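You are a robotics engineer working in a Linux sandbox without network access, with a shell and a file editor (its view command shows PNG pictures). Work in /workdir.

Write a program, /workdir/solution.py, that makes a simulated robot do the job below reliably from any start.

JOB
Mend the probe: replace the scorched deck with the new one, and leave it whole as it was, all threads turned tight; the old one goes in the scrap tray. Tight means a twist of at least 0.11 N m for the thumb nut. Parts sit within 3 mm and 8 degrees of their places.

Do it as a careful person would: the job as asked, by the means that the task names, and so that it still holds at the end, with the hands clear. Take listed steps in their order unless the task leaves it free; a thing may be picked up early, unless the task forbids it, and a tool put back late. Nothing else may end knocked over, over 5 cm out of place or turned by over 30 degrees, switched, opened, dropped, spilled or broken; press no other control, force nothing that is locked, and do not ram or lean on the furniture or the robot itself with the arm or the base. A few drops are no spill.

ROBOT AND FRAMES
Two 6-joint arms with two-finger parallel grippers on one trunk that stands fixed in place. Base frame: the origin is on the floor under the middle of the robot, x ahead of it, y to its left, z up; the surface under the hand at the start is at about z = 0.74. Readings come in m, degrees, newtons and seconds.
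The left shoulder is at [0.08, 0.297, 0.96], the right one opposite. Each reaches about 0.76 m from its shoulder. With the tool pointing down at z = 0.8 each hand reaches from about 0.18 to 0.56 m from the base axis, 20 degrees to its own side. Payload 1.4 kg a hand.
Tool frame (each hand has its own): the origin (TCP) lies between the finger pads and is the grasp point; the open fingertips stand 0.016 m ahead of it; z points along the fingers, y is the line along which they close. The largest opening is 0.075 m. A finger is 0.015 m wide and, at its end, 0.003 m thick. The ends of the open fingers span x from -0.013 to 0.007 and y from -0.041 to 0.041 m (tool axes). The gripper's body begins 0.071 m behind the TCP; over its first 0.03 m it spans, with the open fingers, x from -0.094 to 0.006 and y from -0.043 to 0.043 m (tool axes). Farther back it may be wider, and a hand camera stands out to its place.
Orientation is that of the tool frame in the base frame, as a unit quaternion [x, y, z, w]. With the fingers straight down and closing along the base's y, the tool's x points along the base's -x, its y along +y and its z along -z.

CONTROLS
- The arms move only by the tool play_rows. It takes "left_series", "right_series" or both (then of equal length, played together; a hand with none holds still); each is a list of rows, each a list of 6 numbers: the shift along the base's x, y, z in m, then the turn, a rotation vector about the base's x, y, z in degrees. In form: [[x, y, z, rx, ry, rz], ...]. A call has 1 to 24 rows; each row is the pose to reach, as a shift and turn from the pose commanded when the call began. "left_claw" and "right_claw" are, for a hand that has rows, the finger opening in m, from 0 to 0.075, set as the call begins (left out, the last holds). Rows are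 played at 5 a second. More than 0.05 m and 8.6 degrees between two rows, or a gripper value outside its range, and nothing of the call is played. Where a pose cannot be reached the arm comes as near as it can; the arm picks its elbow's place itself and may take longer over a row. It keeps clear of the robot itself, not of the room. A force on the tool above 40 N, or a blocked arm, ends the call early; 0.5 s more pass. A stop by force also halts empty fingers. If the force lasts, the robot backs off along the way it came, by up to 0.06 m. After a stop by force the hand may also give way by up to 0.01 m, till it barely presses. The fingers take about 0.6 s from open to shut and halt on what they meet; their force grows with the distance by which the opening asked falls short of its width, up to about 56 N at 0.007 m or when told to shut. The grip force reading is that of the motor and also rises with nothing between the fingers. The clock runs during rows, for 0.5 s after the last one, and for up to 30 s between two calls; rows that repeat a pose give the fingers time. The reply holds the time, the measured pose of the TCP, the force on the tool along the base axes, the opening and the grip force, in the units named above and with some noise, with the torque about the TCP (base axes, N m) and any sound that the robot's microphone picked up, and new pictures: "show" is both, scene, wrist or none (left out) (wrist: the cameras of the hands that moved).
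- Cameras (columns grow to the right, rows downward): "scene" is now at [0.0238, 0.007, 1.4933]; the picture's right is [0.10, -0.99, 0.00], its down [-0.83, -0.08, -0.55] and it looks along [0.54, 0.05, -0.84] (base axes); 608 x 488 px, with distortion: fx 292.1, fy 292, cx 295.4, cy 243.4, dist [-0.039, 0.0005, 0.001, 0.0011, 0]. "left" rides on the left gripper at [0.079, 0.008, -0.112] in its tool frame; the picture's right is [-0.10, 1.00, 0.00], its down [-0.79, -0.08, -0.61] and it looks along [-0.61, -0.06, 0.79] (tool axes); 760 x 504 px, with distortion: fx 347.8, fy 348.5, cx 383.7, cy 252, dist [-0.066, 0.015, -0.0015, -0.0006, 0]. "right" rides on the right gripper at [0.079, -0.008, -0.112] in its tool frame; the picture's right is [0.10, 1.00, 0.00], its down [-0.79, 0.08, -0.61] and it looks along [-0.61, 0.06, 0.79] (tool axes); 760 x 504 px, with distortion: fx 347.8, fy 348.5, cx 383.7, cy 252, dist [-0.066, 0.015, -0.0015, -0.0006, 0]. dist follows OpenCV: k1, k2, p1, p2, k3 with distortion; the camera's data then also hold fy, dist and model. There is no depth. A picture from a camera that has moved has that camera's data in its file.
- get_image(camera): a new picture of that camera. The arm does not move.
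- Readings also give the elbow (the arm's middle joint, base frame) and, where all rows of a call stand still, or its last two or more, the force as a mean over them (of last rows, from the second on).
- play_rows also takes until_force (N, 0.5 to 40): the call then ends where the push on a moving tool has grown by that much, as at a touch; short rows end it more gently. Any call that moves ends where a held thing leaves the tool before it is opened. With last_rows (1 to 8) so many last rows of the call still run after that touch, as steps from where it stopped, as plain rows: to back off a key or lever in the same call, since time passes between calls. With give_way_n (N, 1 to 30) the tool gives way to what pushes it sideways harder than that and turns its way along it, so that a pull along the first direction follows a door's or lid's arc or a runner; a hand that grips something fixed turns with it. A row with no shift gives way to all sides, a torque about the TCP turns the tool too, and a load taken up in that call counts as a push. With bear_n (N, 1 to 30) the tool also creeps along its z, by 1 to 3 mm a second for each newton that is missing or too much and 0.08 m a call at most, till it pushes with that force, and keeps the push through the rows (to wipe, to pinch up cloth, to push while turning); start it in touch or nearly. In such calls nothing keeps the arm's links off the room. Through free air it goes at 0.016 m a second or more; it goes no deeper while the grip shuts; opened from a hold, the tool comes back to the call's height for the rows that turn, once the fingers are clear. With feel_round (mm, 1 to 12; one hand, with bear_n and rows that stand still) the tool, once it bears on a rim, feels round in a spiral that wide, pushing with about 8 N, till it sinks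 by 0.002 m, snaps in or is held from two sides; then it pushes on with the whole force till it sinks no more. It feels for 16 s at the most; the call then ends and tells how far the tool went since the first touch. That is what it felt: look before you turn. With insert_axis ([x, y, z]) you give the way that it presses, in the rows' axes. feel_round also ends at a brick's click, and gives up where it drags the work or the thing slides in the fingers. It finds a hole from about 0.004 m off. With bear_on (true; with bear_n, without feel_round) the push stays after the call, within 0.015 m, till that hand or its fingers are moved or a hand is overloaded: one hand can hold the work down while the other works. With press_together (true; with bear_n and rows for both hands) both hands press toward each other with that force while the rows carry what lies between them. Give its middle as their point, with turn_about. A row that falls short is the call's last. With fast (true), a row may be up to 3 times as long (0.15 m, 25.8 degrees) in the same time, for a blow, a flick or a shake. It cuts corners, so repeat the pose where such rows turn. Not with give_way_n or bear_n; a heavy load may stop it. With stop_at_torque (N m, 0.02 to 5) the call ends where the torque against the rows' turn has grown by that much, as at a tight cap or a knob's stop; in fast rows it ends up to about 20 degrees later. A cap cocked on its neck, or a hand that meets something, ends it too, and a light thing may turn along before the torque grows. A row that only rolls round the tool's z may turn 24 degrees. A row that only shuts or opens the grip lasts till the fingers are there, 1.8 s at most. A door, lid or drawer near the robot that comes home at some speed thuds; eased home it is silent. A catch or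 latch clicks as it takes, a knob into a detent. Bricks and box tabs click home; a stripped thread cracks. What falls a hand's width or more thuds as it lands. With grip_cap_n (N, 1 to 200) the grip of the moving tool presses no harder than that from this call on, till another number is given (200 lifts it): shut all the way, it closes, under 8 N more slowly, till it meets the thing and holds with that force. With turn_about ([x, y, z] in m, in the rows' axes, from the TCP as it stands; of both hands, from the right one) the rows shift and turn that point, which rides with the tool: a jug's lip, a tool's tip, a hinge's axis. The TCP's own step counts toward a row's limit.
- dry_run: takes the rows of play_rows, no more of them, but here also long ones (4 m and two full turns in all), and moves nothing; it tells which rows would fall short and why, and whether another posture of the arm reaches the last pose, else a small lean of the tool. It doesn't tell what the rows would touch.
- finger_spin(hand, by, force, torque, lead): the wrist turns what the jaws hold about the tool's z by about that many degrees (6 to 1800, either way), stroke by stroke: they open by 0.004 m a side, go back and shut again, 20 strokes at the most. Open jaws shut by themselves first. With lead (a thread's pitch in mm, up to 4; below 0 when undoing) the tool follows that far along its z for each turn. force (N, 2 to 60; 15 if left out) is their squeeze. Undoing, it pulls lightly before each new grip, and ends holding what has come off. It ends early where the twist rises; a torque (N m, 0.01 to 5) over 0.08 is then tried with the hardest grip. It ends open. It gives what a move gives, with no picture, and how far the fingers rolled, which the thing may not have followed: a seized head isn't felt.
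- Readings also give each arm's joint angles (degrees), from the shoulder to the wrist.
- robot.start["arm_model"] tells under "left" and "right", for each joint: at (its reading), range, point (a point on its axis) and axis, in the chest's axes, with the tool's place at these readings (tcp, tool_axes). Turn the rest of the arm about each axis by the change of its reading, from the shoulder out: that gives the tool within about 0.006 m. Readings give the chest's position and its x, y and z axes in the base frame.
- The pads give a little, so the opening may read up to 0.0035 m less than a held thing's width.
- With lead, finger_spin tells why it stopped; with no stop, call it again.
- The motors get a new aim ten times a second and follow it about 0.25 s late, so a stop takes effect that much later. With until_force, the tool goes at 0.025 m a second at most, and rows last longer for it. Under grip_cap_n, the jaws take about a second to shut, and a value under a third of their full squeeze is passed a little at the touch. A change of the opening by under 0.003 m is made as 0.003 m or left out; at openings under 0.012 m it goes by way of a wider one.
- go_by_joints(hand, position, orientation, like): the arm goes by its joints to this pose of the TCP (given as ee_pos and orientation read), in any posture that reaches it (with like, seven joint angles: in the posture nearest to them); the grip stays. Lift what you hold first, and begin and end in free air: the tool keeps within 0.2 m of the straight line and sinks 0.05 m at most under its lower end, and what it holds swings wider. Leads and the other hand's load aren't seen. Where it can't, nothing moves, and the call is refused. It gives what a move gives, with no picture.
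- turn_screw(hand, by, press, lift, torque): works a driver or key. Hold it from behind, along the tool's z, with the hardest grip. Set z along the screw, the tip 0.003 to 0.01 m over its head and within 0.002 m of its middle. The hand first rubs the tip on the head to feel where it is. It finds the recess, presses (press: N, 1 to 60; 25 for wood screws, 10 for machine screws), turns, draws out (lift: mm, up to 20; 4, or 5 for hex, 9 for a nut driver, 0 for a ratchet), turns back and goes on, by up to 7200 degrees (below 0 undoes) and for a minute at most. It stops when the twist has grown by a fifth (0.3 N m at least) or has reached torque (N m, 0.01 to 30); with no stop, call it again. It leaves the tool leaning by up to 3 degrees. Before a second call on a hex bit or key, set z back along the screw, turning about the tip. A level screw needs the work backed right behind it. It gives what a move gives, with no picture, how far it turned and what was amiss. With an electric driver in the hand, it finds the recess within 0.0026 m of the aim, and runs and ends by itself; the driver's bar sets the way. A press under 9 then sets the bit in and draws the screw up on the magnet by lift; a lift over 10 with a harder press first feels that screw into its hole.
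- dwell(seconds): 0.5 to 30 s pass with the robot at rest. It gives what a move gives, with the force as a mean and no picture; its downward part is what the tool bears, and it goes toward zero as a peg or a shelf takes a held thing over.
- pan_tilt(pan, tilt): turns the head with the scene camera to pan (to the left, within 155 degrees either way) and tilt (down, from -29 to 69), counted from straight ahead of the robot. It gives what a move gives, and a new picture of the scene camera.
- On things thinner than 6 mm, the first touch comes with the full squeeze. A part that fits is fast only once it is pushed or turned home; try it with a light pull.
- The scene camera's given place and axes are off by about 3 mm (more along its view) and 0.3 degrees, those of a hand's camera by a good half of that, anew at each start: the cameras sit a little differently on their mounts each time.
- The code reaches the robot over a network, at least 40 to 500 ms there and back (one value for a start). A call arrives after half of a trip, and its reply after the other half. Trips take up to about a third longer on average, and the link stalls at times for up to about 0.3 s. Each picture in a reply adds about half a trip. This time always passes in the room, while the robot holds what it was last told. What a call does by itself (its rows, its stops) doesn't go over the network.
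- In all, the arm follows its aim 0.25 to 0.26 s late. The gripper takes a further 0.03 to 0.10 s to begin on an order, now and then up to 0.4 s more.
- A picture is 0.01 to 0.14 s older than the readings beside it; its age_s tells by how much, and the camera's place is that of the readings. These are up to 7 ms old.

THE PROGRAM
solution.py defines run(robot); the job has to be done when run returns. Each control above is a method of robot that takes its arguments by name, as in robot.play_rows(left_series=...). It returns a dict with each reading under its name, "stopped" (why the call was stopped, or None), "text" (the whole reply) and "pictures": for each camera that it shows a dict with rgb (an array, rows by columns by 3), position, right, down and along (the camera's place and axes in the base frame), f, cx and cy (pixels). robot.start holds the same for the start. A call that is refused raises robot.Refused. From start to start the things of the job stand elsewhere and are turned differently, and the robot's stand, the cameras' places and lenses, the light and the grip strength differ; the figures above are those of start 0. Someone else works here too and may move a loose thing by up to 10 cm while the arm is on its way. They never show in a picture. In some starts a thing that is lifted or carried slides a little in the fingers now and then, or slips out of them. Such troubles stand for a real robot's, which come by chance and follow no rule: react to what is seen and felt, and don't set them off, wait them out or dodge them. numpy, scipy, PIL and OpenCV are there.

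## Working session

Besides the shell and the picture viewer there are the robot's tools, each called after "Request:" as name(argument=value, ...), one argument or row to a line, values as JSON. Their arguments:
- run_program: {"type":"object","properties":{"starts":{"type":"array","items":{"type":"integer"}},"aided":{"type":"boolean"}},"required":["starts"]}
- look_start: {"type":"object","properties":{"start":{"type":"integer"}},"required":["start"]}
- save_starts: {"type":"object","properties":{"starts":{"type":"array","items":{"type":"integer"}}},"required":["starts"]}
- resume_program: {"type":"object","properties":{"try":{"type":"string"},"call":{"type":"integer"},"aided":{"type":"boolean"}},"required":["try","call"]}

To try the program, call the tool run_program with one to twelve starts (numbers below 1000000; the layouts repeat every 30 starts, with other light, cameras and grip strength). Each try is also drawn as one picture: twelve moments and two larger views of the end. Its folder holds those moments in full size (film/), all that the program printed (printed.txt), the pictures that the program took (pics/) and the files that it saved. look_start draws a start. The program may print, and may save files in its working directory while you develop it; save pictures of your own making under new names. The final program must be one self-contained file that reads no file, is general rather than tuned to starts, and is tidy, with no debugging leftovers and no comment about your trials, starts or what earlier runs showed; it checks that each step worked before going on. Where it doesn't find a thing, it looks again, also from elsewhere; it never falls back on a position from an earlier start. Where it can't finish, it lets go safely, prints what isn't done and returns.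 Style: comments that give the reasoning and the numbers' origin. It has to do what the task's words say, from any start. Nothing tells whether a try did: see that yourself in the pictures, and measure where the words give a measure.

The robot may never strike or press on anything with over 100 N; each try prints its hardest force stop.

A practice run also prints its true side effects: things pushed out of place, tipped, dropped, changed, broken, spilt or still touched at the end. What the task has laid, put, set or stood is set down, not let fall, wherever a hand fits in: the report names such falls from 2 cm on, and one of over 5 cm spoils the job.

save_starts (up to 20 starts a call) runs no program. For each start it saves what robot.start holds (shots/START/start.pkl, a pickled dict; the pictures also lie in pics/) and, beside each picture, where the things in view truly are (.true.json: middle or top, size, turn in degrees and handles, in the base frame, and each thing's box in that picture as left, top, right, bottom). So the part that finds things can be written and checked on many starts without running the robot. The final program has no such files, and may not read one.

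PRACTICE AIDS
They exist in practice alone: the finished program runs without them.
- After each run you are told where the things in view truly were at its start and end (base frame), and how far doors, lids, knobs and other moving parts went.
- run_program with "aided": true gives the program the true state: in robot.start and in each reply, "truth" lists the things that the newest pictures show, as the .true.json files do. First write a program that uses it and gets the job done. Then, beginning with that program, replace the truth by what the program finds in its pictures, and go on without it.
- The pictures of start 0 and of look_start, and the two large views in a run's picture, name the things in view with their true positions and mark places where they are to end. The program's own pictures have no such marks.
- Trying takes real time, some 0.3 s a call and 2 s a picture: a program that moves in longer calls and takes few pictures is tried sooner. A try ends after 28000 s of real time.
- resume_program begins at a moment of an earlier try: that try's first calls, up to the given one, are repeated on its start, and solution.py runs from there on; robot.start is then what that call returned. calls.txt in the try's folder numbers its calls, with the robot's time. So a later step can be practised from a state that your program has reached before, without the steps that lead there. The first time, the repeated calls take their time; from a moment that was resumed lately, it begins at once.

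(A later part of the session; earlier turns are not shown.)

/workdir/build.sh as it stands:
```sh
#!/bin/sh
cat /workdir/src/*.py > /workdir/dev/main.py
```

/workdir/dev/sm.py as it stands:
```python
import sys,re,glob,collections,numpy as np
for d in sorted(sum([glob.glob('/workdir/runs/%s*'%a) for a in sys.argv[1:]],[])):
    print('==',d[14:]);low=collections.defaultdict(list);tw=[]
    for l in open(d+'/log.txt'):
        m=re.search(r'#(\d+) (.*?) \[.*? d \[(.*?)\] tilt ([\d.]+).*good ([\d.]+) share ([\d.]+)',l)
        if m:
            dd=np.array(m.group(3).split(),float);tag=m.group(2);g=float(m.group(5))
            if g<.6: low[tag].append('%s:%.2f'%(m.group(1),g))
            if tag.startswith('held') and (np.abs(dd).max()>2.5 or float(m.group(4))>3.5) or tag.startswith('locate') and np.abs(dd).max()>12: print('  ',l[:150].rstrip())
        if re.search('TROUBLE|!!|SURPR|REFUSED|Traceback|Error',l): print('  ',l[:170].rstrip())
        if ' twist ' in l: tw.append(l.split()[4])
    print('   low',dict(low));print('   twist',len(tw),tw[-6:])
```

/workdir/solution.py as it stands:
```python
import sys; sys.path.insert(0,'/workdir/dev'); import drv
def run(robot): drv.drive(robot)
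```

```bash
cd /workdir && python3 dev/sm.py 036_ | cut -c1-230
```

```text
== 036_start16
   [8 18] TROUBLE [ 0.46 -0.07  0.88] is out of the right arm's reach
   [83 197]     #56 held lid [ 285.  -118.2  865.7] d [-0.1 -0.3 -4.7] tilt 1.4 yaw -0 good 0.95 share 0.86 | true err [ 3. -2.  3.] yaw 155 tilt 2
   [202 416]     #162 held camera deck [ 284.2 -117.6  877.9] d [ 0.1  0.  -3.5] tilt 1.6 yaw -63 good 0.85 share 0.84 | true err [ 5. -2.  1.] yaw 88 ti
   [219 441] TROUBLE the compass deck is not where it was
   [222 446]     #172 locate compass deck [ 290.8 -240.7  738.9] d [-71.8 -36.6  -0.2] tilt 0.2 yaw 0 good 0.96 share 1.00 | true err [ 4. -5. -1.] yaw 1
   low {'locate compass deck': ['170:0.00', '171:0.00'], 'held shell': ['208:0.59']}
   twist 15 ['0.065', '0.115', '0.125', '0.160', '0.185', '0.205']
== 036_start17
   [82 207]    !! ['stopped in row 11 (left hand): the held thing left the tool; the commanded pose is now the measured one'] stopped in row 11 (left hand): the held thing l
   [82 207] TROUBLE the left arm was stopped: stopped in row 11 (left hand): the held thing left the tool; the commanded pose is now the measured one
   [178 390]     #152 locate scorched deck [253.8 -21.8 744.1] d [-4.3 18.2 -0.4] tilt 4.0 yaw -0 good 0.95 share 1.00 | true err [-3. 18.  4.] yaw 172 t
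   [186 408]     #162 locate scrap tray [536.3 -80.3 742. ] d [-20.8  14.7   2. ] tilt 0.4 yaw 90 good 0.78 share 0.71 | true err [-14.  10.   2.] yaw 18
   [187 410]     #164 locate scrap tray [516.  -85.  728.8] d [-20.3  -4.7 -13.2] tilt 3.0 yaw 90 good 0.86 share 0.65 | true err [-34.   5. -11.] yaw -1
   low {'fallen nut': ['60:0.40', '62:0.44'], 'probe': ['70:0.57']}
   twist 24 ['0.065', '0.115', '0.110', '0.130', '0.195', '0.195']
== 036_start22
   [162 367]     #138 locate scorched deck [288.1 121.2 744.8] d [-0.1 12.9  2.2] tilt 3.6 yaw 0 good 0.90 share 1.00 | true err [-6.  9.  5.] yaw 49 til
   low {'held shell': ['62:0.56', '67:0.57', '215:0.57', '217:0.55']}
   twist 27 ['0.090', '0.090', '0.130', '0.140', '0.155', '0.230']
== 036_start23
   [25 53]     #13 locate new deck [519.9  51.7 741.8] d [14.4  1.6  1.8] tilt 0.2 yaw 0 good 0.97 share 1.00 | true err [11. -1.  2.] yaw -18 tilt 0
   low {'base': ['272:0.55']}
   twist 26 ['0.130', '0.160', '0.165', '0.160', '0.220', '0.255']
== 036_start26
   [201 402]     #171 locate compass deck [529.3 239.1 738.4] d [14.4 27.1 -1.8] tilt 0.1 yaw -0 good 0.99 share 0.95 | true err [-11. -24.  -2.] yaw 37
   [203 406]     #173 locate compass deck [552.6 279.5 739.4] d [23.3 40.4  0.9] tilt 0.2 yaw -0 good 0.98 share 0.81 | true err [-0. -5. -1.] yaw 37 til
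   [203 406]    SURPRISE [-23.6  -40.49   0.62  -4.34   3.64]
   low {}
   twist 26 ['0.085', '0.140', '0.175', '0.160', '0.195', '0.235']
== 036_start27
   [23 52]     #12 locate new deck [554.2  69.3 741.4] d [12.6 -5.7  1.4] tilt 0.6 yaw 0 good 0.97 share 1.00 | true err [10. -6.  1.] yaw -122 tilt 0
   low {'probe': ['64:0.57', '66:0.55'], 'held shell': ['72:0.54', '75:0.58', '77:0.58']}
   twist 34 ['0.030', '0.085', '0.140', '0.145', '0.200', '0.200']
== 036_start28
   [237 447]     #193 locate radio deck [509.4 157.8 745. ] d [ 56.5 -11.9   4.7] tilt 0.7 yaw 0 good 0.34 share 1.00 | true err [-12.  12.   5.] yaw 26
   [237 447] TROUBLE the radio deck is not where it was
   [240 453]     #195 locate radio deck [546.8 145.1 739.6] d [ 93.8 -24.5  -0.7] tilt 0.1 yaw 0 good 0.88 share 1.00 | true err [ 3.  5. -0.] yaw 28 til
   low {'locate radio deck': ['193:0.34', '194:0.01']}
   twist 34 ['0.040', '0.080', '0.150', '0.130', '0.170', '0.220']
== 036_start29
   [76 188]    !! ['heard: thud', 'stopped in row 9 (left hand): the held thing left the tool; the commanded pose is now the measured one'] stopped in row 9 (left hand): the
   [76 188] TROUBLE the left arm was stopped: stopped in row 9 (left hand): the held thing left the tool; the commanded pose is now the measured one
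   [93 219]     #70 held shell [345.  317.3 874.8] d [-0.7 -0.2  4.7] tilt 0.6 yaw -0 good 0.56 share 0.76 | true err [-3. -3.  6.] yaw 19 tilt 0
   [95 223]     #72 held shell [333.8 184.4 754.4] d [ 0.7 -0.3 -4.7] tilt 1.1 yaw -26 good 0.64 share 0.79 | true err [-1. -3.  1.] yaw 19 tilt 1
   [366 696]    !! ['stops so far: 1', 'stopped in row 1 (right hand): the arm was blocked (hand on something outside); the commanded pose is now the measured one'] stopped
   [366 696] TROUBLE the right arm was stopped: stopped in row 1 (right hand): the arm was blocked (hand on something outside); the commanded pose is now the measured one
   [368 699]    !! ['stops so far: 1'] None
   [369 700]    !! ['stops so far: 1'] None
   [370 702]    !! ['stops so far: 1'] None
   [371 703]    !! ['stops so far: 1'] None
   [373 709]    !! ['stops so far: 1'] None
   [374 711]    !! ['stops so far: 1'] None
   [375 713]    !! ['stops so far: 1'] None
   [376 714]    !! ['stops so far: 1'] None
   [377 715]    !! ['stops so far: 1'] None
   [378 717]    !! ['stops so far: 1'] None
   [380 719]    !! ['stops so far: 1'] None
   [381 720]    !! ['stops so far: 1'] None
   [382 722]    !! ['stops so far: 1'] None
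   [383 723]    !! ['stops so far: 1'] None
   [384 724]    !! ['stops so far: 1'] None
   [385 726]    !! ['stops so far: 1'] None
   [386 729]    !! ['stops so far: 1'] None
   [387 731]    !! ['stops so far: 1'] None
   [388 737]    !! ['stops so far: 1'] None
   [389 738]    !! ['stops so far: 1'] None
   [390 741]    !! ['stops so far: 1'] None
   [391 743]    !! ['stops so far: 1'] None
   [392 744]    !! ['stops so far: 1'] None
   [393 746]    !! ['stops so far: 1'] None
   [394 747]    !! ['stops so far: 1'] None
   [395 749]    !! ['stops so far: 1'] None
   [396 750]    !! ['stops so far: 1'] None
   [397 752]    !! ['stops so far: 1'] None
   [398 754]    !! ['stops so far: 1'] None
   [399 755]    !! ['stops so far: 1'] None
   [400 757]    !! ['stops so far: 1'] None
   [401 758]    !! ['stops so far: 1'] None
   [402 760]    !! ['stops so far: 1'] None
   [403 762]    !! ['stops so far: 1'] None
   [404 764]    !! ['stops so far: 1'] None
   [405 765]    !! ['stops so far: 1'] None
   [406 767]    !! ['stops so far: 1'] None
   [407 769]    !! ['stops so far: 1'] None
   [408 770]    !! ['stops so far: 1'] None
   [409 772]    !! ['stops so far: 1'] None
   [410 774]    !! ['stops so far: 1'] None
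   [411 775]    !! ['stops so far: 1'] None
   [412 777]    !! ['stops so far: 1'] None
   [413 778]    !! ['stops so far: 1'] None
   [414 780]    !! ['stops so far: 1'] None
   [415 782]    !! ['stops so far: 1'] None
   [416 784]    !! ['stops so far: 1'] None
   [417 785]    !! ['stops so far: 1'] None
   [418 787]    !! ['stops so far: 1'] None
   [419 788]    !! ['stops so far: 1'] None
   [420 790]    !! ['stops so far: 1'] None
   [421 792]    !! ['stops so far: 1'] None
   [422 794]    !! ['stops so far: 1'] None
   [423 795]    !! ['stops so far: 1'] None
   [424 796]    !! ['stops so far: 1'] None
   [425 799]    !! ['stops so far: 1'] None
   [426 800]    !! ['stops so far: 1'] None
   [427 802]    !! ['stops so far: 1'] None
   [428 803]    !! ['stops so far: 1'] None
   [429 805]    !! ['stops so far: 1'] None
   [430 806]    !! ['stops so far: 1'] None
   [431 808]    !! ['stops so far: 1'] None
   [432 809]    !! ['stops so far: 1'] None
   [433 810]    !! ['stops so far: 1'] None
   [434 812]    !! ['stops so far: 1'] None
   [435 813]    !! ['stops so far: 1'] None
   [436 818]    !! ['stops so far: 1'] None
   [437 819]    !! ['stops so far: 1'] None
   [438 822]    !! ['stops so far: 1'] None
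   [439 823]    !! ['stops so far: 1'] None
   [440 824]    !! ['stops so far: 1'] None
   [441 825]    !! ['stops so far: 1'] None
   [442 828]    !! ['stops so far: 1'] None
   [443 830]    !! ['stops so far: 1'] None
   [444 831]    !! ['stops so far: 1'] None
   [445 832]    !! ['stops so far: 1'] None
   [446 834]    !! ['stops so far: 1'] None
   [447 836]    !! ['stops so far: 1'] None
   [448 838]    !! ['stops so far: 1'] None
   [449 840]    !! ['stops so far: 1'] None
   [450 841]    !! ['stops so far: 1'] None
   [451 842]    !! ['stops so far: 1'] None
   [453 846]    !! ['stops so far: 1'] None
   low {'fallen lid': ['57:0.31', '59:0.21'], 'held shell': ['68:0.57', '70:0.56'], 'locate nut': ['227:0.58']}
   twist 25 ['0.075', '0.125', '0.120', '0.140', '0.185', '0.210']
```

```bash
cd /workdir && ls && ls runs | tail -30 && wc -l src/*.py && cat dev.sh && cat dev/release.py
```

```text
build.sh
dev
dev.sh
mont.py
pics
runs
shots
solution.py
src
src_029
src_036
start0
tab.py
028_start8
028_start9
029_start11
029_start12
029_start14
029_start15
029_start17
029_start18
029_start20
029_start21
030_start22
030_start23
031_start22
031_start23
032_start24
032_start25
033_start24
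033_start25
034_start26
034_start27
035_start28
035_start29
036_start16
036_start17
036_start22
036_start23
036_start26
036_start27
036_start28
036_start29
   108 src/a_base.py
   293 src/b_vision.py
   265 src/c_parts.py
   330 src/d_arm.py
    49 src/e_plan.py
   331 src/f_job.py
   553 src/g_job.py
  1929 total
#!/bin/sh
# make solution.py the dev driver; optional args are passed to drive()
/workdir/build.sh
cat > /workdir/solution.py <<E2
import sys; sys.path.insert(0,'/workdir/dev'); import drv
def run(robot): drv.drive(robot$1)
E2
"""src/*.py -> solution.py without the dev hooks"""
import glob,re,ast
text=''.join(open(f).read() for f in sorted(glob.glob('/workdir/src/*.py')))
lines=[l for l in text.split('\n') if not re.match(r'\s*(log|note)\(',l)]
out='\n'.join(lines)
out=re.sub(r'\n{4,}','\n\n\n',out).rstrip('\n')+'\n'
ast.parse(out)
assert not re.search(r'\b(log|note|truth)\(',out.replace('np.log(','')),re.findall(r'.*\b(?:log|note|truth)\(.*',out)
open('/workdir/solution.py','w').write(out)
print(len(out.split('\n')),'lines; longest',max(map(len,out.split('\n'))))
```

```bash
cd /workdir && cat src/a_base.py src/b_vision.py
```

```text
"""Mend the probe: swap the scorched deck for the new one, close the probe up tight, scrap the old deck.

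The probe is a base with a threaded rod and a shorter key rod. Over them go four decks (the scorched
one lowest), a clear shell, a lid and a thumb nut.

1. Find the probe, the new deck and the tray; carry the probe to where one arm can lift straight up over it.
2. Undo the nut. Take the parts off one by one and stand each on bare table.
3. Stand the scorched deck in the tray. Put on the new deck, then the other parts in their old order.
4. Run the nut down and tighten it against the other hand, reading the twist in both wrists.
5. Put the probe back and take the hands away.

The arms' readings are off by more than the holes have play. So each move that matters goes by the
hand's camera, which sees the held part and its goal in one picture. Each step checks its result; if it
has failed, the program takes stock of what has slipped, been moved or fallen over, and tries it again.

Lengths are in m and angles in degrees, unless a comment says otherwise; joint angles are in radians.
"""
from contextlib import suppress

import cv2
import numpy as np
from scipy.ndimage import gaussian_filter1d
from scipy.spatial.transform import Rotation

rad, deg, norm = np.radians, np.degrees, np.linalg.norm
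MM = 1e-3
TABLE = 0.74
UP = np.array([0.0, 0.0, 1.0])
AHEAD = np.array([0.48, 0.0])  # the middle of what both hands reach


class Trouble(Exception):
    """A step that could not be done; the text says which."""


class Lost(Trouble):
    def __init__(self, thing):
        super().__init__(f"the {thing.name} is not where it was")
        self.thing = thing


def rot(vector):
    return Rotation.from_rotvec(vector).as_matrix()


def rotvec(matrix):
    return Rotation.from_matrix(matrix).as_rotvec()


def unit(v):
    return v / norm(v, axis=-1, keepdims=True)


def wrap(angle):
    return (angle + 180) % 360 - 180


def turned(yaw):
    return rot(UP * rad(yaw))


def yaw_of(R):
    return deg(np.arctan2(R[1, 0], R[0, 0]))


def heading_of(R):
    """The yaw of a hand, by the line along which its fingers close."""
    return deg(np.arctan2(-R[0, 1], R[1, 1]))


def tilt_of(R):
    return deg(np.arccos(np.clip(R[2, 2], -1, 1)))


def pitch_of(R):
    return deg(np.arctan2(-R[2, 0], -R[2, 2]))


def orient(yaw, pitch=0.0):
    """Fingers down, the camera behind them as seen along yaw; pitch swings the fingers ahead."""
    return turned(yaw) @ rot([0, -rad(pitch), 0]) @ np.diag([-1.0, 1.0, -1.0])


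def at(xy, height=0.0):
    """The point so high above a place on the table."""
    return np.array([xy[0], xy[1], TABLE + height])


def apart(a, b):
    return norm(a[..., :2] - b[..., :2], axis=-1)


def lattice(*axes):
    return np.stack(np.meshgrid(*axes), -1).reshape(-1, len(axes)).astype(float)


def cheapest(options, surcharge):
    """The best of (cost, *choice), or None. The surcharge is slow to work out, so it is asked only
    of choices that can still win; it is infinite for those that are ruled out."""
    best, least = None, np.inf
    for cost, *choice in sorted(options, key=lambda option: option[0]):
        if cost >= least - 0.1:
            break
        total = cost + surcharge(*choice)
        if total < least:
            best, least = (total, *choice), total
    return best


# ---------------------------------------------------------------------------------------------
# Pictures and the fitting of outlines
# ---------------------------------------------------------------------------------------------

# Directions in RGB: how the inside of an outline differs from what lies outside it.
ANY = np.zeros(3)
DARK = -unit(np.ones(3))
RED, GREEN = unit(np.array([2.0, -1, -1])), unit(np.array([-0.55, 0.80, -0.25]))
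BLUE, PURPLE = unit(np.array([-0.65, -0.10, 0.75])), unit(np.array([-0.14, -0.63, 0.77]))
YELLOW = unit(np.array([0.54, 0.26, -0.80]))


class View:
    """A picture with its lens and its place (t, R) in the base frame."""

    def __init__(self, picture):
        self.img = picture["rgb"].astype(np.float32)
        self.K = np.array([[picture["f"], 0, picture["cx"]],
                           [0, picture.get("fy", picture["f"]), picture["cy"]], [0, 0, 1.0]])
        self.dist = np.array(picture.get("dist", np.zeros(5)), float)
        u, _, vt = np.linalg.svd(np.c_[picture["right"], picture["down"], picture["along"]])
        self.R, self.t = u @ vt, np.array(picture["position"], float)
        self.blocked = np.zeros(self.img.shape[:2], np.float32)

    def px(self, points):
        """Pixels of base-frame points; what lies behind or far beside the lens lands off the picture."""
        c = (points - self.t) @ self.R
        x, y = (np.clip(c[..., k] / np.maximum(c[..., 2], 1e-4), -1.6, 1.6) for k in (0, 1))
        k1, k2, p1, p2, k3 = self.dist
        r = x * x + y * y
        g = 1 + r * (k1 + r * (k2 + r * k3))
        u = x * g + 2 * p1 * x * y + p2 * (r + 2 * x * x)
        v = y * g + p1 * (r + 2 * y * y) + 2 * p2 * x * y
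        return np.stack([u * self.K[0, 0] + self.K[0, 2], v * self.K[1, 1] + self.K[1, 2]], -1)

    def sample(self, uv, image=None):
        image = self.img if image is None else image
        m = np.asarray(uv, np.float32).reshape(-1, uv.shape[-2], 2)
        out = cv2.remap(image, m[..., 0], m[..., 1], cv2.INTER_LINEAR, borderMode=cv2.BORDER_REPLICATE)
        return out.reshape(uv.shape[:-1] + image.shape[2:])

    def sees(self, uv):
        size = np.array(self.img.shape[1::-1])
        return (uv > 3).all(-1) & (uv < size - 4).all(-1) & (self.sample(uv, self.blocked) < 0.01)

    def block(self, points, margin=3):
        """Leave out of all fits what the hull of these points covers."""
        hull = cv2.convexHull(np.round(self.px(points)).astype(np.int32))
        cv2.fillPoly(self.blocked, [hull], 1)
        cv2.polylines(self.blocked, [hull], True, 1, 2 * margin)

    def from_above(self, xy, reach, height, cell):
        """The picture redrawn on a level plane: its points, their colours, and which are in sight."""
        steps = np.arange(-reach, reach + cell / 2, cell)
        points = at(xy, height) + np.stack(np.broadcast_arrays(steps[:, None], steps, 0.0), -1)
        uv = self.px(points)
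        return points, self.sample(uv), self.sees(uv)

    def likeness(self, colours, hue):
        """0..1 for how clearly colours have this hue. Most of a picture is grey: that sets the white."""
        c = colours / unit(np.median(self.img[::4, ::4].reshape(-1, 3), axis=0))
        c = (c - c.mean(-1, keepdims=True)) / (c.mean(-1, keepdims=True) + 10)
        along = c @ hue
        return np.clip((along - 1.8 * norm(c - along[..., None] * hue, axis=-1) - 0.05) / 0.15, 0, 1)


class Shape:
    """Edges of a thing, and upright cylinders that hide edges, in its own frame; given in mm."""

    def __init__(self):
        self.solids, self.rings, self.flanks, self.lines, self.blocks = [], [], [], [], []

    def solid(self, r, z0, z1, x=0, y=0):
        self.solids.append(np.array([x, y, r, z0, z1]) * MM)
        return self

    def ring(self, r, z, inside=ANY, x=0, y=0):
        self.rings.append((*np.array([x, y, r, z]) * MM, inside))
        return self

    def flank(self, r, z0, z1, inside=ANY, x=0, y=0):
        self.flanks.append((*np.array([x, y, r, z0, z1]) * MM, inside))
        return self

    def line(self, a, b, inside=ANY):
        self.lines.append((np.array(a) * MM, np.array(b) * MM, inside))
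        return self

    def box(self, x0, x1, y0, y1, z, inside=ANY):
        corners = [(x0, y0, z), (x1, y0, z), (x1, y1, z), (x0, y1, z)]
        for k in range(4):
            self.line(corners[k - 1], corners[k], inside)
        return self

    def block(self, x, y, z, inside):
        """The silhouette of a block that reaches so far from the origin."""
        self.blocks.append((np.array([(-x, -y), (x, -y), (x, y), (-x, y)]) * MM, z * MM, inside))
        return self

    def outline(self, eye, gap):
        """Points on the edges that an eye sees, about gap apart, their tangents and inside colours."""
        pieces = []
        for x, y, r, z, inside in self.rings:
            a = np.linspace(0, 2 * np.pi, max(12, int(2 * np.pi * r / gap)), endpoint=False)
            pieces.append((np.c_[x + r * np.cos(a), y + r * np.sin(a), 0 * a + z],
                           np.c_[-np.sin(a), np.cos(a), 0 * a] * np.sign(eye[2] - z), inside))
        lines = list(self.lines)
        for x, y, r, z0, z1, inside in self.flanks:
            dx, dy = eye[:2] - [x, y]
            if np.hypot(dx, dy) > 1.2 * r:
                for side in (1, -1):
                    a = np.arctan2(dy, dx) + side * np.arccos(r / np.hypot(dx, dy))
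                    ends = [np.array([x + r * np.cos(a), y + r * np.sin(a), z]) for z in (z0, z1)]
                    lines.append((*ends[::side], inside))
        for corners, z, inside in self.blocks:  # the foot of the sides that face the eye, the top of the others
            sides = [(a, b, z * ((eye[:2] - a) @ (a + b) < 0)) for a, b in zip(corners, np.roll(corners, -1, 0))]
            loop = np.array([(*corner, level) for a, b, level in sides for corner in (a, b)])
            lines += [(a, b, inside) for a, b in zip(loop, np.roll(loop, -1, 0)) if (a != b).any()]
        for a, b, inside in lines:
            n = max(2, int(norm(np.cross(b - a, unit(eye - a))) / gap))
            pieces.append((a + (np.arange(n)[:, None] + 0.5) / n * (b - a), np.tile(unit(b - a), (n, 1)), inside))
        points, tangents = (np.vstack([piece[k] for piece in pieces]) for k in (0, 1))
        inside = np.vstack([np.tile(piece[2], (len(piece[0]), 1)) for piece in pieces])
        ray, seen = eye - points, np.ones(len(points), bool)
        for x, y, r, z0, z1 in self.solids:  # shrunk by 0.2 mm, so that none hides its own edges
            o = points[:, :2] - [x, y]
            a, b = (ray[:, :2] ** 2).sum(1) + 1e-12, (o * ray[:, :2]).sum(1)
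            root = np.sqrt(np.maximum(b * b - a * ((o * o).sum(1) - (r - 2e-4) ** 2), 0))
            levels = np.sort((np.array([[z0 + 2e-4], [z1 - 2e-4]]) - points[:, 2]) / ray[:, 2], axis=0)
            enter = np.maximum(np.maximum((-b - root) / a, levels[0]), 0)
            seen &= enter >= np.minimum((-b + root) / a, levels[1])
        return points[seen], tangents[seen], inside[seen]


class Edges:
    """Edge strength along the normals of a drawn outline, and how the outline moves with its pose."""

    def __init__(self, view, shape, p, R, span):
        points, tangents, inside = shape.outline((view.t - p) @ R, 2.5 * norm(view.t - p) / view.K[0, 0])
        arms = points @ R.T
        uv = view.px(p + arms)
        keep = view.sees(uv)
        self.count, self.share, self.information = int(keep.sum()), keep.mean(), np.zeros((6, 6))
        if self.count < 12:
            return
        arms, uv, inside = arms[keep], uv[keep], inside[keep]
        along = unit(view.px(p + arms + 1e-4 * tangents[keep] @ R.T) - uv)
        normal = np.c_[-along[:, 1], along[:, 0]]
        shift = np.stack([((view.px(p + arms + 1e-5 * e) - uv) * normal).sum(1) / 1e-5 for e in np.eye(3)], 1)
        self.J = np.c_[shift, np.cross(arms, shift)]
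        self.uv, self.normal = uv, normal
        steps = np.arange(-span - 2, span + 2.01, 0.5)
        profile = sum(view.sample(uv[:, None] + normal[:, None] * steps[:, None] + along[:, None] * k)
                      for k in (-1, 0, 1)) / 3
        slope = 2 * gaussian_filter1d(profile, 1.6, axis=1, order=1)[:, 4:-4]
        signed = np.maximum(-(slope * inside[:, None]).sum(2), 0)
        self.steps = steps[4:-4]
        self.strength = e = np.where(inside.any(1)[:, None], signed, norm(slope, axis=2))
        self.crest = np.pad((e[:, 1:-1] >= e[:, :-2]) & (e[:, 1:-1] > e[:, 2:]), ((0, 0), (1, 1)))

    def refine(self, x, prior, weight, widths):
        """Robust least squares to the nearest crests; widths (px) narrow from round to round."""
        e, rows = self.strength, np.arange(self.count)
        for width in widths:
            near = np.exp(-0.5 * ((self.steps - (self.J @ x)[:, None]) / (1.2 * width)) ** 2)
            k = np.clip((np.sqrt(e) * near * self.crest).argmax(1), 1, len(self.steps) - 2)
            a, b, c = e[rows, k - 1], e[rows, k], e[rows, k + 1]
            offset = self.steps[k] + 0.5 * np.clip(0.5 * (a - c) / np.minimum(a - 2 * b + c, -1e-6), -1, 1)
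            b = b * self.crest[rows, k]
            w = b * b / (b * b + 16) / (1 + ((offset - self.J @ x) / width) ** 2) ** 2
            self.information = self.J.T @ (self.J * w[:, None])
            x = np.linalg.solve(self.information + weight, self.J.T @ (w * offset) + weight @ prior)
        # Grain gives slopes of up to about 2.5 grey levels a pixel.
        self.met = (np.abs(offset - self.J @ x) < 0.8) & (b > 2.5)
        return x

    def consensus(self, prior, weight):
        """The pose that most edges agree on, from many random sets of six crests."""
        e = self.strength
        chance = (e * e / (e * e + 36) * self.crest).ravel() ** 2 + 1e-9
        drawn = np.random.default_rng(0).choice(e.size, (1500, 6), p=chance / chance.sum())
        point, step = np.divmod(drawn, len(self.steps))
        Jt = self.J[point].transpose(0, 2, 1)
        poses = np.linalg.solve(Jt @ self.J[point] + weight,
                                Jt @ self.steps[step][..., None] + (weight @ prior)[:, None])[..., 0]

        def score(xs):
            k = np.round((xs @ self.J.T - self.steps[0]) * 2).astype(int)
            hit = e[np.arange(self.count), np.clip(k, 0, len(self.steps) - 1)] * (k >= 0) * (k < len(self.steps))
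            return (hit * hit / (hit * hit + 25)).sum(1) - ((xs - prior) @ weight * (xs - prior)).sum(1)

        best = np.vstack([poses[np.argsort(-score(poses))[:12]], np.zeros(6)])
        best = np.array([self.refine(x, prior, weight, (2, 1.2, 0.8)) for x in best])
        return best[score(best).argmax()]


class Fit:
    """The pose of a shape in a view. doubt: of the first guess, sideways and in height (mm), in tilt
    and in yaw (degrees). good: the share of the outline in sight that meets an edge."""

    def __init__(self, view, shape, p, R, doubt, spans=(10, 4)):
        side, height, tilt, yaw = doubt
        weight = np.diag(np.r_[np.array([side, side, height]) * MM, rad([tilt, tilt, yaw])] ** -2.0)
        self.p, self.R, self.good = p, R, 0.0
        for span in (*spans, 0, 0):
            self.edges = edges = Edges(view, shape, self.p, self.R, max(span, 3))
            if edges.count < 12 or edges.share < 0.2:
                return
            prior = np.r_[p - self.p, rotvec(R @ self.R.T)]
            x = edges.consensus(prior, weight) if span else edges.refine(np.zeros(6), prior, weight, (1, 0.7, 0.5))
            self.p, self.R = self.p + x[:3], rot(x[3:]) @ self.R
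        self.good = edges.met.mean()


def edge_field(colours):
    """The edges' directions, as cosine and sine of the doubled angle: so either side may be the brighter."""
    down, right = np.gradient(cv2.GaussianBlur(colours, (0, 0), 1.0), axis=(0, 1))
    return (np.dstack([(down * down - right * right).sum(2), 2 * (down * right).sum(2)])
            / ((down * down + right * right).sum(2) + 6)[..., None])


def sweep(view, shape, tiles, poses):
    """Try a shape all over these 40 mm tiles of the table, in each pose (shift of its origin, R). Returns
    the ten in which its outline runs best along the picture's edges."""
    sharp = view.img - cv2.GaussianBlur(view.img, (0, 0), 3)  # rid of the soft edges of shadows
    field = cv2.GaussianBlur(edge_field(sharp) * (1 - view.blocked[..., None]), (0, 0), 1.5)
    field[[0, -1]] = field[:, [0, -1]] = 0
    shifts, found = MM * lattice(range(-18, 19, 4), range(-18, 19, 4), [0]), []
    for tile in tiles:
        for shift, R in poses:
            points, tangents, _ = shape.outline((view.t - tile - shift) @ R, 0.005)
            points = tile + shift + points @ R.T
            angle = 2 * np.arctan2(*(view.px(points + MM * tangents @ R.T) - view.px(points)).T)
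            edges = view.sample(view.px(points + shifts[:, None]), field)
            score = -(edges * np.c_[np.cos(angle), np.sin(angle)]).sum(-1).mean(-1)
            found.append((score.max(), tile + shift + shifts[score.argmax()], R))
    return [(p, R) for _, p, R in sorted(found, key=lambda one: -one[0])[:10]]


def find_discs(view, xy, reach, radius, height, hue):
    """Places within reach of xy where a level disc of this radius and hue may be: the best few."""
    cell = max(0.001, 0.7 * norm(view.t - at(xy, height)) / view.K[0, 0])
    points, colours, seen = view.from_above(xy, reach + 1.5 * radius, height, cell)
    n = int(1.4 * radius / cell)
    dx, dy = np.mgrid[-n:n + 1, -n:n + 1] * cell
    r = np.hypot(dx, dy)

    def mean(image, kernel, factor=1.0):
        kernel = (kernel * factor / kernel.sum()).astype(np.float32)
        return cv2.filter2D((image * seen).astype(np.float32), -1, kernel, borderType=cv2.BORDER_CONSTANT)

    field, rim, angle = edge_field(colours), np.exp(-0.5 * ((r - radius) / cell) ** 2), 2 * np.arctan2(dy, dx)
    score = mean(field[..., 0], rim, np.cos(angle)) + mean(field[..., 1], rim, np.sin(angle))
    if hue is not None:
        like = view.likeness(colours, hue)
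        inside = mean(like, r < radius)
        score = (score + inside - mean(like, (r > 1.2 * radius) & (r < 1.4 * radius))) * (inside > 0.2)
    score = score * (apart(points, xy) < reach)
    peak = (score == cv2.dilate(score, np.ones((n, n), np.uint8))) & (score > 0.15)
    return [at(p) for p in points[peak][np.argsort(-score[peak])[:int(2 + 15 * reach)]]]


class Table:
    """Where the scene camera sees bare table: smooth, and of the tint that most of it has."""
    CELL = 0.005

    def __init__(self, view):
        self.points, colours, seen = view.from_above(AHEAD, 0.7, 0.0, self.CELL)
        colours = cv2.GaussianBlur(colours, (0, 0), 0.8)
        grey = colours.mean(-1) + 1
        tint = colours / grey[..., None]
        middle = (np.abs(self.points[..., :2] - AHEAD) < [0.13, 0.3]).all(-1)
        # Shadows dim the table by up to 40 %, but softly: under 4 % from cell to cell.
        bare = (seen & (norm(tint - np.median(tint[middle], axis=0), axis=-1) < 0.09)
                & (grey > 0.5 * np.median(grey[middle])) & (norm(np.gradient(np.log(grey)), axis=0) < 0.045))
        labels = cv2.connectedComponents(bare.astype(np.uint8), connectivity=4)[1]
        bare = (labels == np.bincount(labels[middle & bare], minlength=1).argmax()).astype(np.uint8)
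        self.map = self.CELL * (cv2.distanceTransform(bare, cv2.DIST_L2, 5)
                                - cv2.distanceTransform(1 - bare, cv2.DIST_L2, 5))

    def room(self, p):
        """How far the table is bare around a place; below zero, how far it is to bare table."""
        cells = np.round((p[..., :2] - self.points[0, 0, :2]) / self.CELL).astype(int).clip(0, len(self.map) - 1)
        return self.map[cells[..., 0], cells[..., 1]]

    def take(self, p, radius):
        self.map = np.minimum(self.map, apart(self.points, p) - radius)

    def spots(self, radius):
        points = self.points[::3, ::3].reshape(-1, 3)
        return points[self.room(points) > radius]
```

```bash
cd /workdir && cat src/c_parts.py
```

```text
# ---------------------------------------------------------------------------------------------
# The things of the job. Sizes are measured on close pictures of them; a thing's origin is the
# middle of its underside, and a deck's x points at its key hole.
# ---------------------------------------------------------------------------------------------

BASE_TOP, KEY_TOP, ROD_TOP = 0.030, 0.094, 0.124  # above the table
WEIGHT = 4  # N, of the whole probe, by the arms' readings; single parts are too light to matter
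KEY_ARM, HOLE = 17, 2.8  # mm: from the rod to the key rod; the radius of the holes for the rod


def circle(radius, z):
    a = np.linspace(0, 2 * np.pi, 24, endpoint=False)
    return np.c_[radius * np.cos(a), radius * np.sin(a), 0 * a + z]


class Part:
    """In mm: radius and face of its disc, its whole height, its underside's height in the probe, and
    the height over its underside at which the fingertips hold it. squeeze in N; pitch of the hand
    that takes it off the probe or puts it on."""

    def __init__(self, name, hue, radius, face, top, seat, grip, squeeze, pitch=0):
        self.name, self.hue, self.squeeze, self.pitch = name, hue, squeeze, pitch
        self.radius, self.face, self.top, self.seat, self.grip = np.array([radius, face, top, seat, grip]) * MM
        self.keyed = name.endswith("deck")
        self.p, self.R = None, np.eye(3)
        self.home = None  # the yaw at which it sat in the probe
        self.fallen = False  # or may have: true from when it is dropped until it is seen standing

    @property
    def width(self):
        return 2 * self.radius

    @property
    def opening(self):
        return min(self.width + 0.02, 0.075)

    def draw(self, shape, z=0.0, marks=True):
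        """Add the part's edges to a shape, its underside z mm up."""
        r, face = self.radius / MM, z + self.face / MM
        if self.name == "shell":
            return shape.ring(r, face).ring(26, face).ring(r, z).flank(r, z, face)
        low = z + 4 * (self.name == "nut")  # the nut's wheel stands on a collar
        shape.solid(r, low, face).ring(r, face).ring(r, low).flank(r, low, face)
        if self.keyed:
            shape.solid(6, face, z + 18).ring(6, z + 18).ring(HOLE, z)
            if marks:
                shape.ring(2.1, face, DARK, x=KEY_ARM).box(-4.2, 7.8, 9.4, 18.4, face + 1.4)
        elif self.name == "nut":  # it mirrors its surroundings: at times only its hole shows, or its face
            shape.ring(r, face).solid(6.5, z, low).ring(6.5, z).ring(6.5, z).flank(6.5, z, low)
            for end in (z, face) * 4:
                shape.ring(HOLE, end)
        elif marks:
            shape.ring(HOLE, face, DARK)
        return shape

    def shape(self, marks=True):
        return self.draw(Shape(), marks=marks or not self.keyed)

    def side_shape(self):
        """What shows of the part when it lies on its side."""
        if self.name != "nut":
            return self.shape(marks=False)
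        shape = Shape().solid(11.7, 4, 14).ring(11.7, 4).ring(11.7, 14).ring(6.5, 0).flank(6.5, 0, 4)
        for knurl in circle(11.7, 4):
            shape.line(knurl, knurl + 10 * UP)
        return shape

    def fallen_shape(self, view, p, R):
        return self.side_shape() if abs(unit(view.t - p) @ R[:, 2]) < 0.6 else self.shape(marks=False)

    def candidates(self, view, xy, reach, floor=0.0):
        return [(p + floor * UP, np.eye(3)) for radius in [self.radius] + [HOLE * MM] * (self.name == "nut")
                for p in find_discs(view, xy, reach, radius, floor + self.face, self.hue)]

    def merit(self, view, fit):
        """How sure a fit is, by its outline and by the end that faces the camera."""
        facing = unit(view.t - fit.p) @ fit.R[:, 2]
        if abs(facing) < 0.3:
            return fit.good + 0.1 * (self.name == "nut")

        def colours(*radii):
            rings = np.vstack([circle(r * MM, self.face * (facing > 0)) for r in radii])
            return view.sample(view.px(fit.p + rings @ fit.R.T))

        if self.name == "nut":
            # Where its rim hardly shows, its hole is plainly darker than its face. Its underside has all the
            # edges of its top and the collar's too, so it wins a tie.
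            hole = min(np.median(colours(1)) / np.median(colours(5)), 1)
            return fit.good + 0.25 - 0.4 * hole + 0.1 * (facing < 0)
        if self.keyed and self.fallen:  # hub, chips and lettering take up a third of its top; its underside is plain
            face = colours(5, 8, 11, 14)
            usual = np.median(face, axis=0)
            plain = np.mean(norm(face - usual, axis=1) > 0.25 * norm(usual)) < 0.12
            return fit.good - 0.5 * (plain == (facing > 0))
        return fit.good

    def corners(self):
        return np.vstack([circle(self.radius, 0), circle(self.radius, self.face), self.top * UP])

    def hull(self):
        return self.p + self.corners() @ self.R.T

    def foot(self, p, R):
        """Where the grip is reckoned from in this pose. A fallen part is taken by its middle, and the pads
        meet a part 5 mm above the fingertips."""
        return p + self.fallen * (self.face / 2 * R[:, 2] - (self.grip + 0.005) * UP)

    def bulk(self):
        """Radius and height of upright cylinders that hold all of it."""
        return [(self.radius, self.top)]

    def gap(self, points):
        """How far these points are from the part."""
        aside, above = apart(points, self.p), points[..., 2] - self.p[2]
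        return np.min([np.hypot(np.maximum(aside - r, 0), np.maximum(above - top, 0)) for r, top in self.bulk()], 0)


class Probe(Part):
    """The base with the parts that are on it. It is carried by the nut; the heavy base keeps it upright."""

    def __init__(self, decks, shell, lid, nut):
        super().__init__("probe", RED, 29, 112, 131, 0, 117, 200)
        self.stack, self.shell, self.lid, self.nut = [*decks, shell, lid, nut], shell, lid, nut

    @property
    def width(self):
        return self.nut.width

    def shape(self, marks=True):
        shape = Shape().solid(29, 0, 30).ring(29, 0, DARK).flank(29, 0, 30, DARK)
        if self.lid in self.stack:
            return self.lid.draw(shape.solid(29, 30, 102), 102, marks=False)
        if self.shell in self.stack:
            return shape.solid(29, 30, 84).ring(25, 94).ring(6, 102).flank(2.5, 102, 120)
        for deck in self.stack:
            deck.draw(shape, deck.seat / MM, marks=False)
        return shape.ring(29, 30).flank(2.5, 30 + 18 * len(self.stack), 120)

    def bulk(self):
        return [(self.radius, BASE_TOP), ((KEY_ARM + 2) * MM, KEY_TOP), (HOLE * MM, ROD_TOP),
                *((part.radius, part.seat + part.top) for part in self.stack)]

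    def candidates(self, view, xy, reach, floor=0.0):
        discs = [(part.radius, part.seat + part.face, part.hue) for part in self.stack if part.hue is not None]
        radius, face, hue = discs[-1] if discs else (self.radius, BASE_TOP, None)
        return [(p, np.eye(3)) for p in find_discs(view, xy, reach, radius, face, hue)]


class Tray:
    name, hue, keyed, fallen, radius, top, floor = "scrap tray", RED, False, False, 0.05, 0.025, 0.004
    HALF = np.array([0.065, 0.05])  # to its corner posts; the inside is 4 mm less

    def __init__(self):
        self.p, self.R = None, np.eye(3)

    def shape(self, marks=True):
        return Shape().block(64, 49, 23, RED).box(-61, 61, -46, 46, 23)

    def candidates(self, view, xy, reach, floor=0.0):
        """The pose at which its rectangle covers the most red, with the least red around it."""
        cell = 0.004
        points, colours, seen = view.from_above(xy, reach + 0.1, 0.015, cell)
        red = ((view.likeness(colours, RED) - 0.5) * seen).astype(np.float32)
        offsets = np.moveaxis(np.mgrid[-26:27, -26:27], 0, -1) * cell
        best = []
        for yaw in range(0, 180, 6):
            beyond = (np.abs(offsets @ turned(yaw)[:2, :2]) - self.HALF).max(-1)
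            inside, frame = beyond < 0, (beyond > 0.004) & (beyond < 0.02)
            kernel = (inside / inside.sum() - 0.5 * frame / frame.sum()).astype(np.float32)
            score = cv2.filter2D(red, -1, kernel, borderType=cv2.BORDER_CONSTANT) * (apart(points, xy) < reach)
            best.append((score.max(), at(points.reshape(-1, 3)[score.argmax()]), turned(yaw)))
        score, p, R = max(best, key=lambda found: found[0])
        return [(p, R)] if score > 0.2 else []

    def merit(self, view, fit):
        return fit.good + 0.15  # its thin walls and its label leave much of its outline unmet

    def hull(self):
        return self.p + lattice([-1, 1], [-1, 1], [0, 1]) * np.r_[self.HALF, self.top] @ self.R.T

    def contains(self, part):
        return (np.abs((part.p - self.p) @ self.R)[:2] < self.HALF - part.radius + 0.005).all()

    def gap(self, points):
        """How far these points are from the walls."""
        local = (points - self.p) @ self.R
        beyond = np.abs(local[..., :2]) - self.HALF
        aside = norm(np.maximum(beyond, 0), axis=-1) + np.maximum(-beyond.max(-1) - 0.004, 0)
        return np.hypot(aside, np.maximum(local[..., 2] - self.top, 0))


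def find_thing(view, thing, reach, floor, doubt, free):
    """The best fit near where the thing was, at a place that is free. A camera that looks nearly level judges
    distance poorly at first, so unless the fit is good it is tried again more widely."""
    shape, (height, tilt) = thing.shape(marks=False), doubt
    starts = [(at(thing.p, floor), turned(yaw_of(thing.R)))]
    starts += [(p, R) for p, R in thing.candidates(view, thing.p, reach, floor) if free(p)]
    fits = []
    for side, spans in ((1 + height, (10, 4)), (8, (24, 8))):
        fits += [Fit(view, shape, p, R, (side, height, tilt, 5), spans) for p, R in starts]
        best = max(fits, key=lambda fit: thing.merit(view, fit) * fit.edges.share ** 0.5)
        if best.good > 0.8:
            break
    return best


def find_fallen(view, part, reach, doubt, free, hint, toward):
    """The best fit of a part that lies on its side or upside down; a deck then rests on its hub, level or
    leaning by 23 degrees. hint: where it would stand, if it did. Of a part whose ends are alike, the one
    that points toward this yaw counts as its top."""
    def best(starts):
        fits = [Fit(view, part.fallen_shape(view, p, R), p, R, (5, doubt[0], doubt[1] + 5 * part.keyed, 8),
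                    (4,) if part.name == "nut" else (10, 4)) for p, R in starts]
        return max(fits, key=lambda fit: part.merit(view, fit) * fit.edges.share ** 0.5)

    def resting(tilt, yaw):
        R = turned(toward + yaw) @ rot([0, rad(tilt), 0])
        corners = part.corners() @ R.T
        return -np.r_[corners.mean(0)[:2], corners[:, 2].min()], R

    last, middle = [(part.p, part.R)] * int(tilt_of(part.R) > 60), at(part.hull().mean(0))
    if last and part.merit(view, fit := best(last)) > 0.8:
        return fit
    tiles = [p for p in middle + 0.04 * lattice(range(-4, 5), range(-4, 5), [0]) if apart(p, middle) < reach + 0.02]
    span = 90 if part.name in ("shell", "lid") else 180
    starts = sweep(view, part.side_shape(), tiles, [resting(90, yaw) for yaw in range(-span, span, 10)])
    if part.keyed:
        starts += sweep(view, part.side_shape(), tiles, [resting(157, yaw) for yaw in range(0, 360, 45)])[:4]
    if part.keyed or part.name == "nut":
        shift, R = resting(180, 0)
        places = [p for p, _ in part.candidates(view, middle, reach, part.top - part.face)]
        starts += [(at(p) + shift, R) for p in (hint, *places)]
    return best([(p, R) for p, R in starts if free(p)] + last or starts)


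def key_yaw(view, p, R, hue):
    """By how much a deck's key hole is turned from R's x. Seen from the hub, the black chip lies to the
    left of that hole, the bright can to its right and the lettering opposite."""
    yaws = rad(np.arange(0, 360, 2.0))[:, None]

    def patch(xs, ys, z):
        x, y = (g.ravel() * MM for g in np.meshgrid(xs, ys))
        local = np.stack(np.broadcast_arrays(x * np.cos(yaws) - y * np.sin(yaws),
                                             x * np.sin(yaws) + y * np.cos(yaws), z * MM), -1)
        return view.sample(view.px(p + local @ R.T))

    around = patch([13.5, 20.5], [-1, 0, 1], 10)
    plain = np.median(around.reshape(-1, 3), axis=0)

    def coloured(colours):
        return np.clip((colours / colours.mean(-1, keepdims=True).clip(5) - 1) @ hue
                       / ((plain / plain.mean() - 1) @ hue), 0, 1).mean(1)

    def bright(colours):
        return colours.mean((1, 2))

    along = np.linspace(-3.5, 6.5, 6)
    chip, can = patch(along, [11, 14, 17], 11), patch(along, [-11, -14, -17], 12.5)
    beside = patch([-7, 10], [-17, -14, -11, 11, 14, 17], 10)
    hole = patch([16, 17, 18], [-1, 0, 1], 10)
    score = (2 * coloured(beside) - coloured(chip) - coloured(can) + coloured(around)
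             - np.clip(bright(hole) / bright(around), 0.4, 1.1))
    return float(deg(yaws[score.argmax(), 0]))
```

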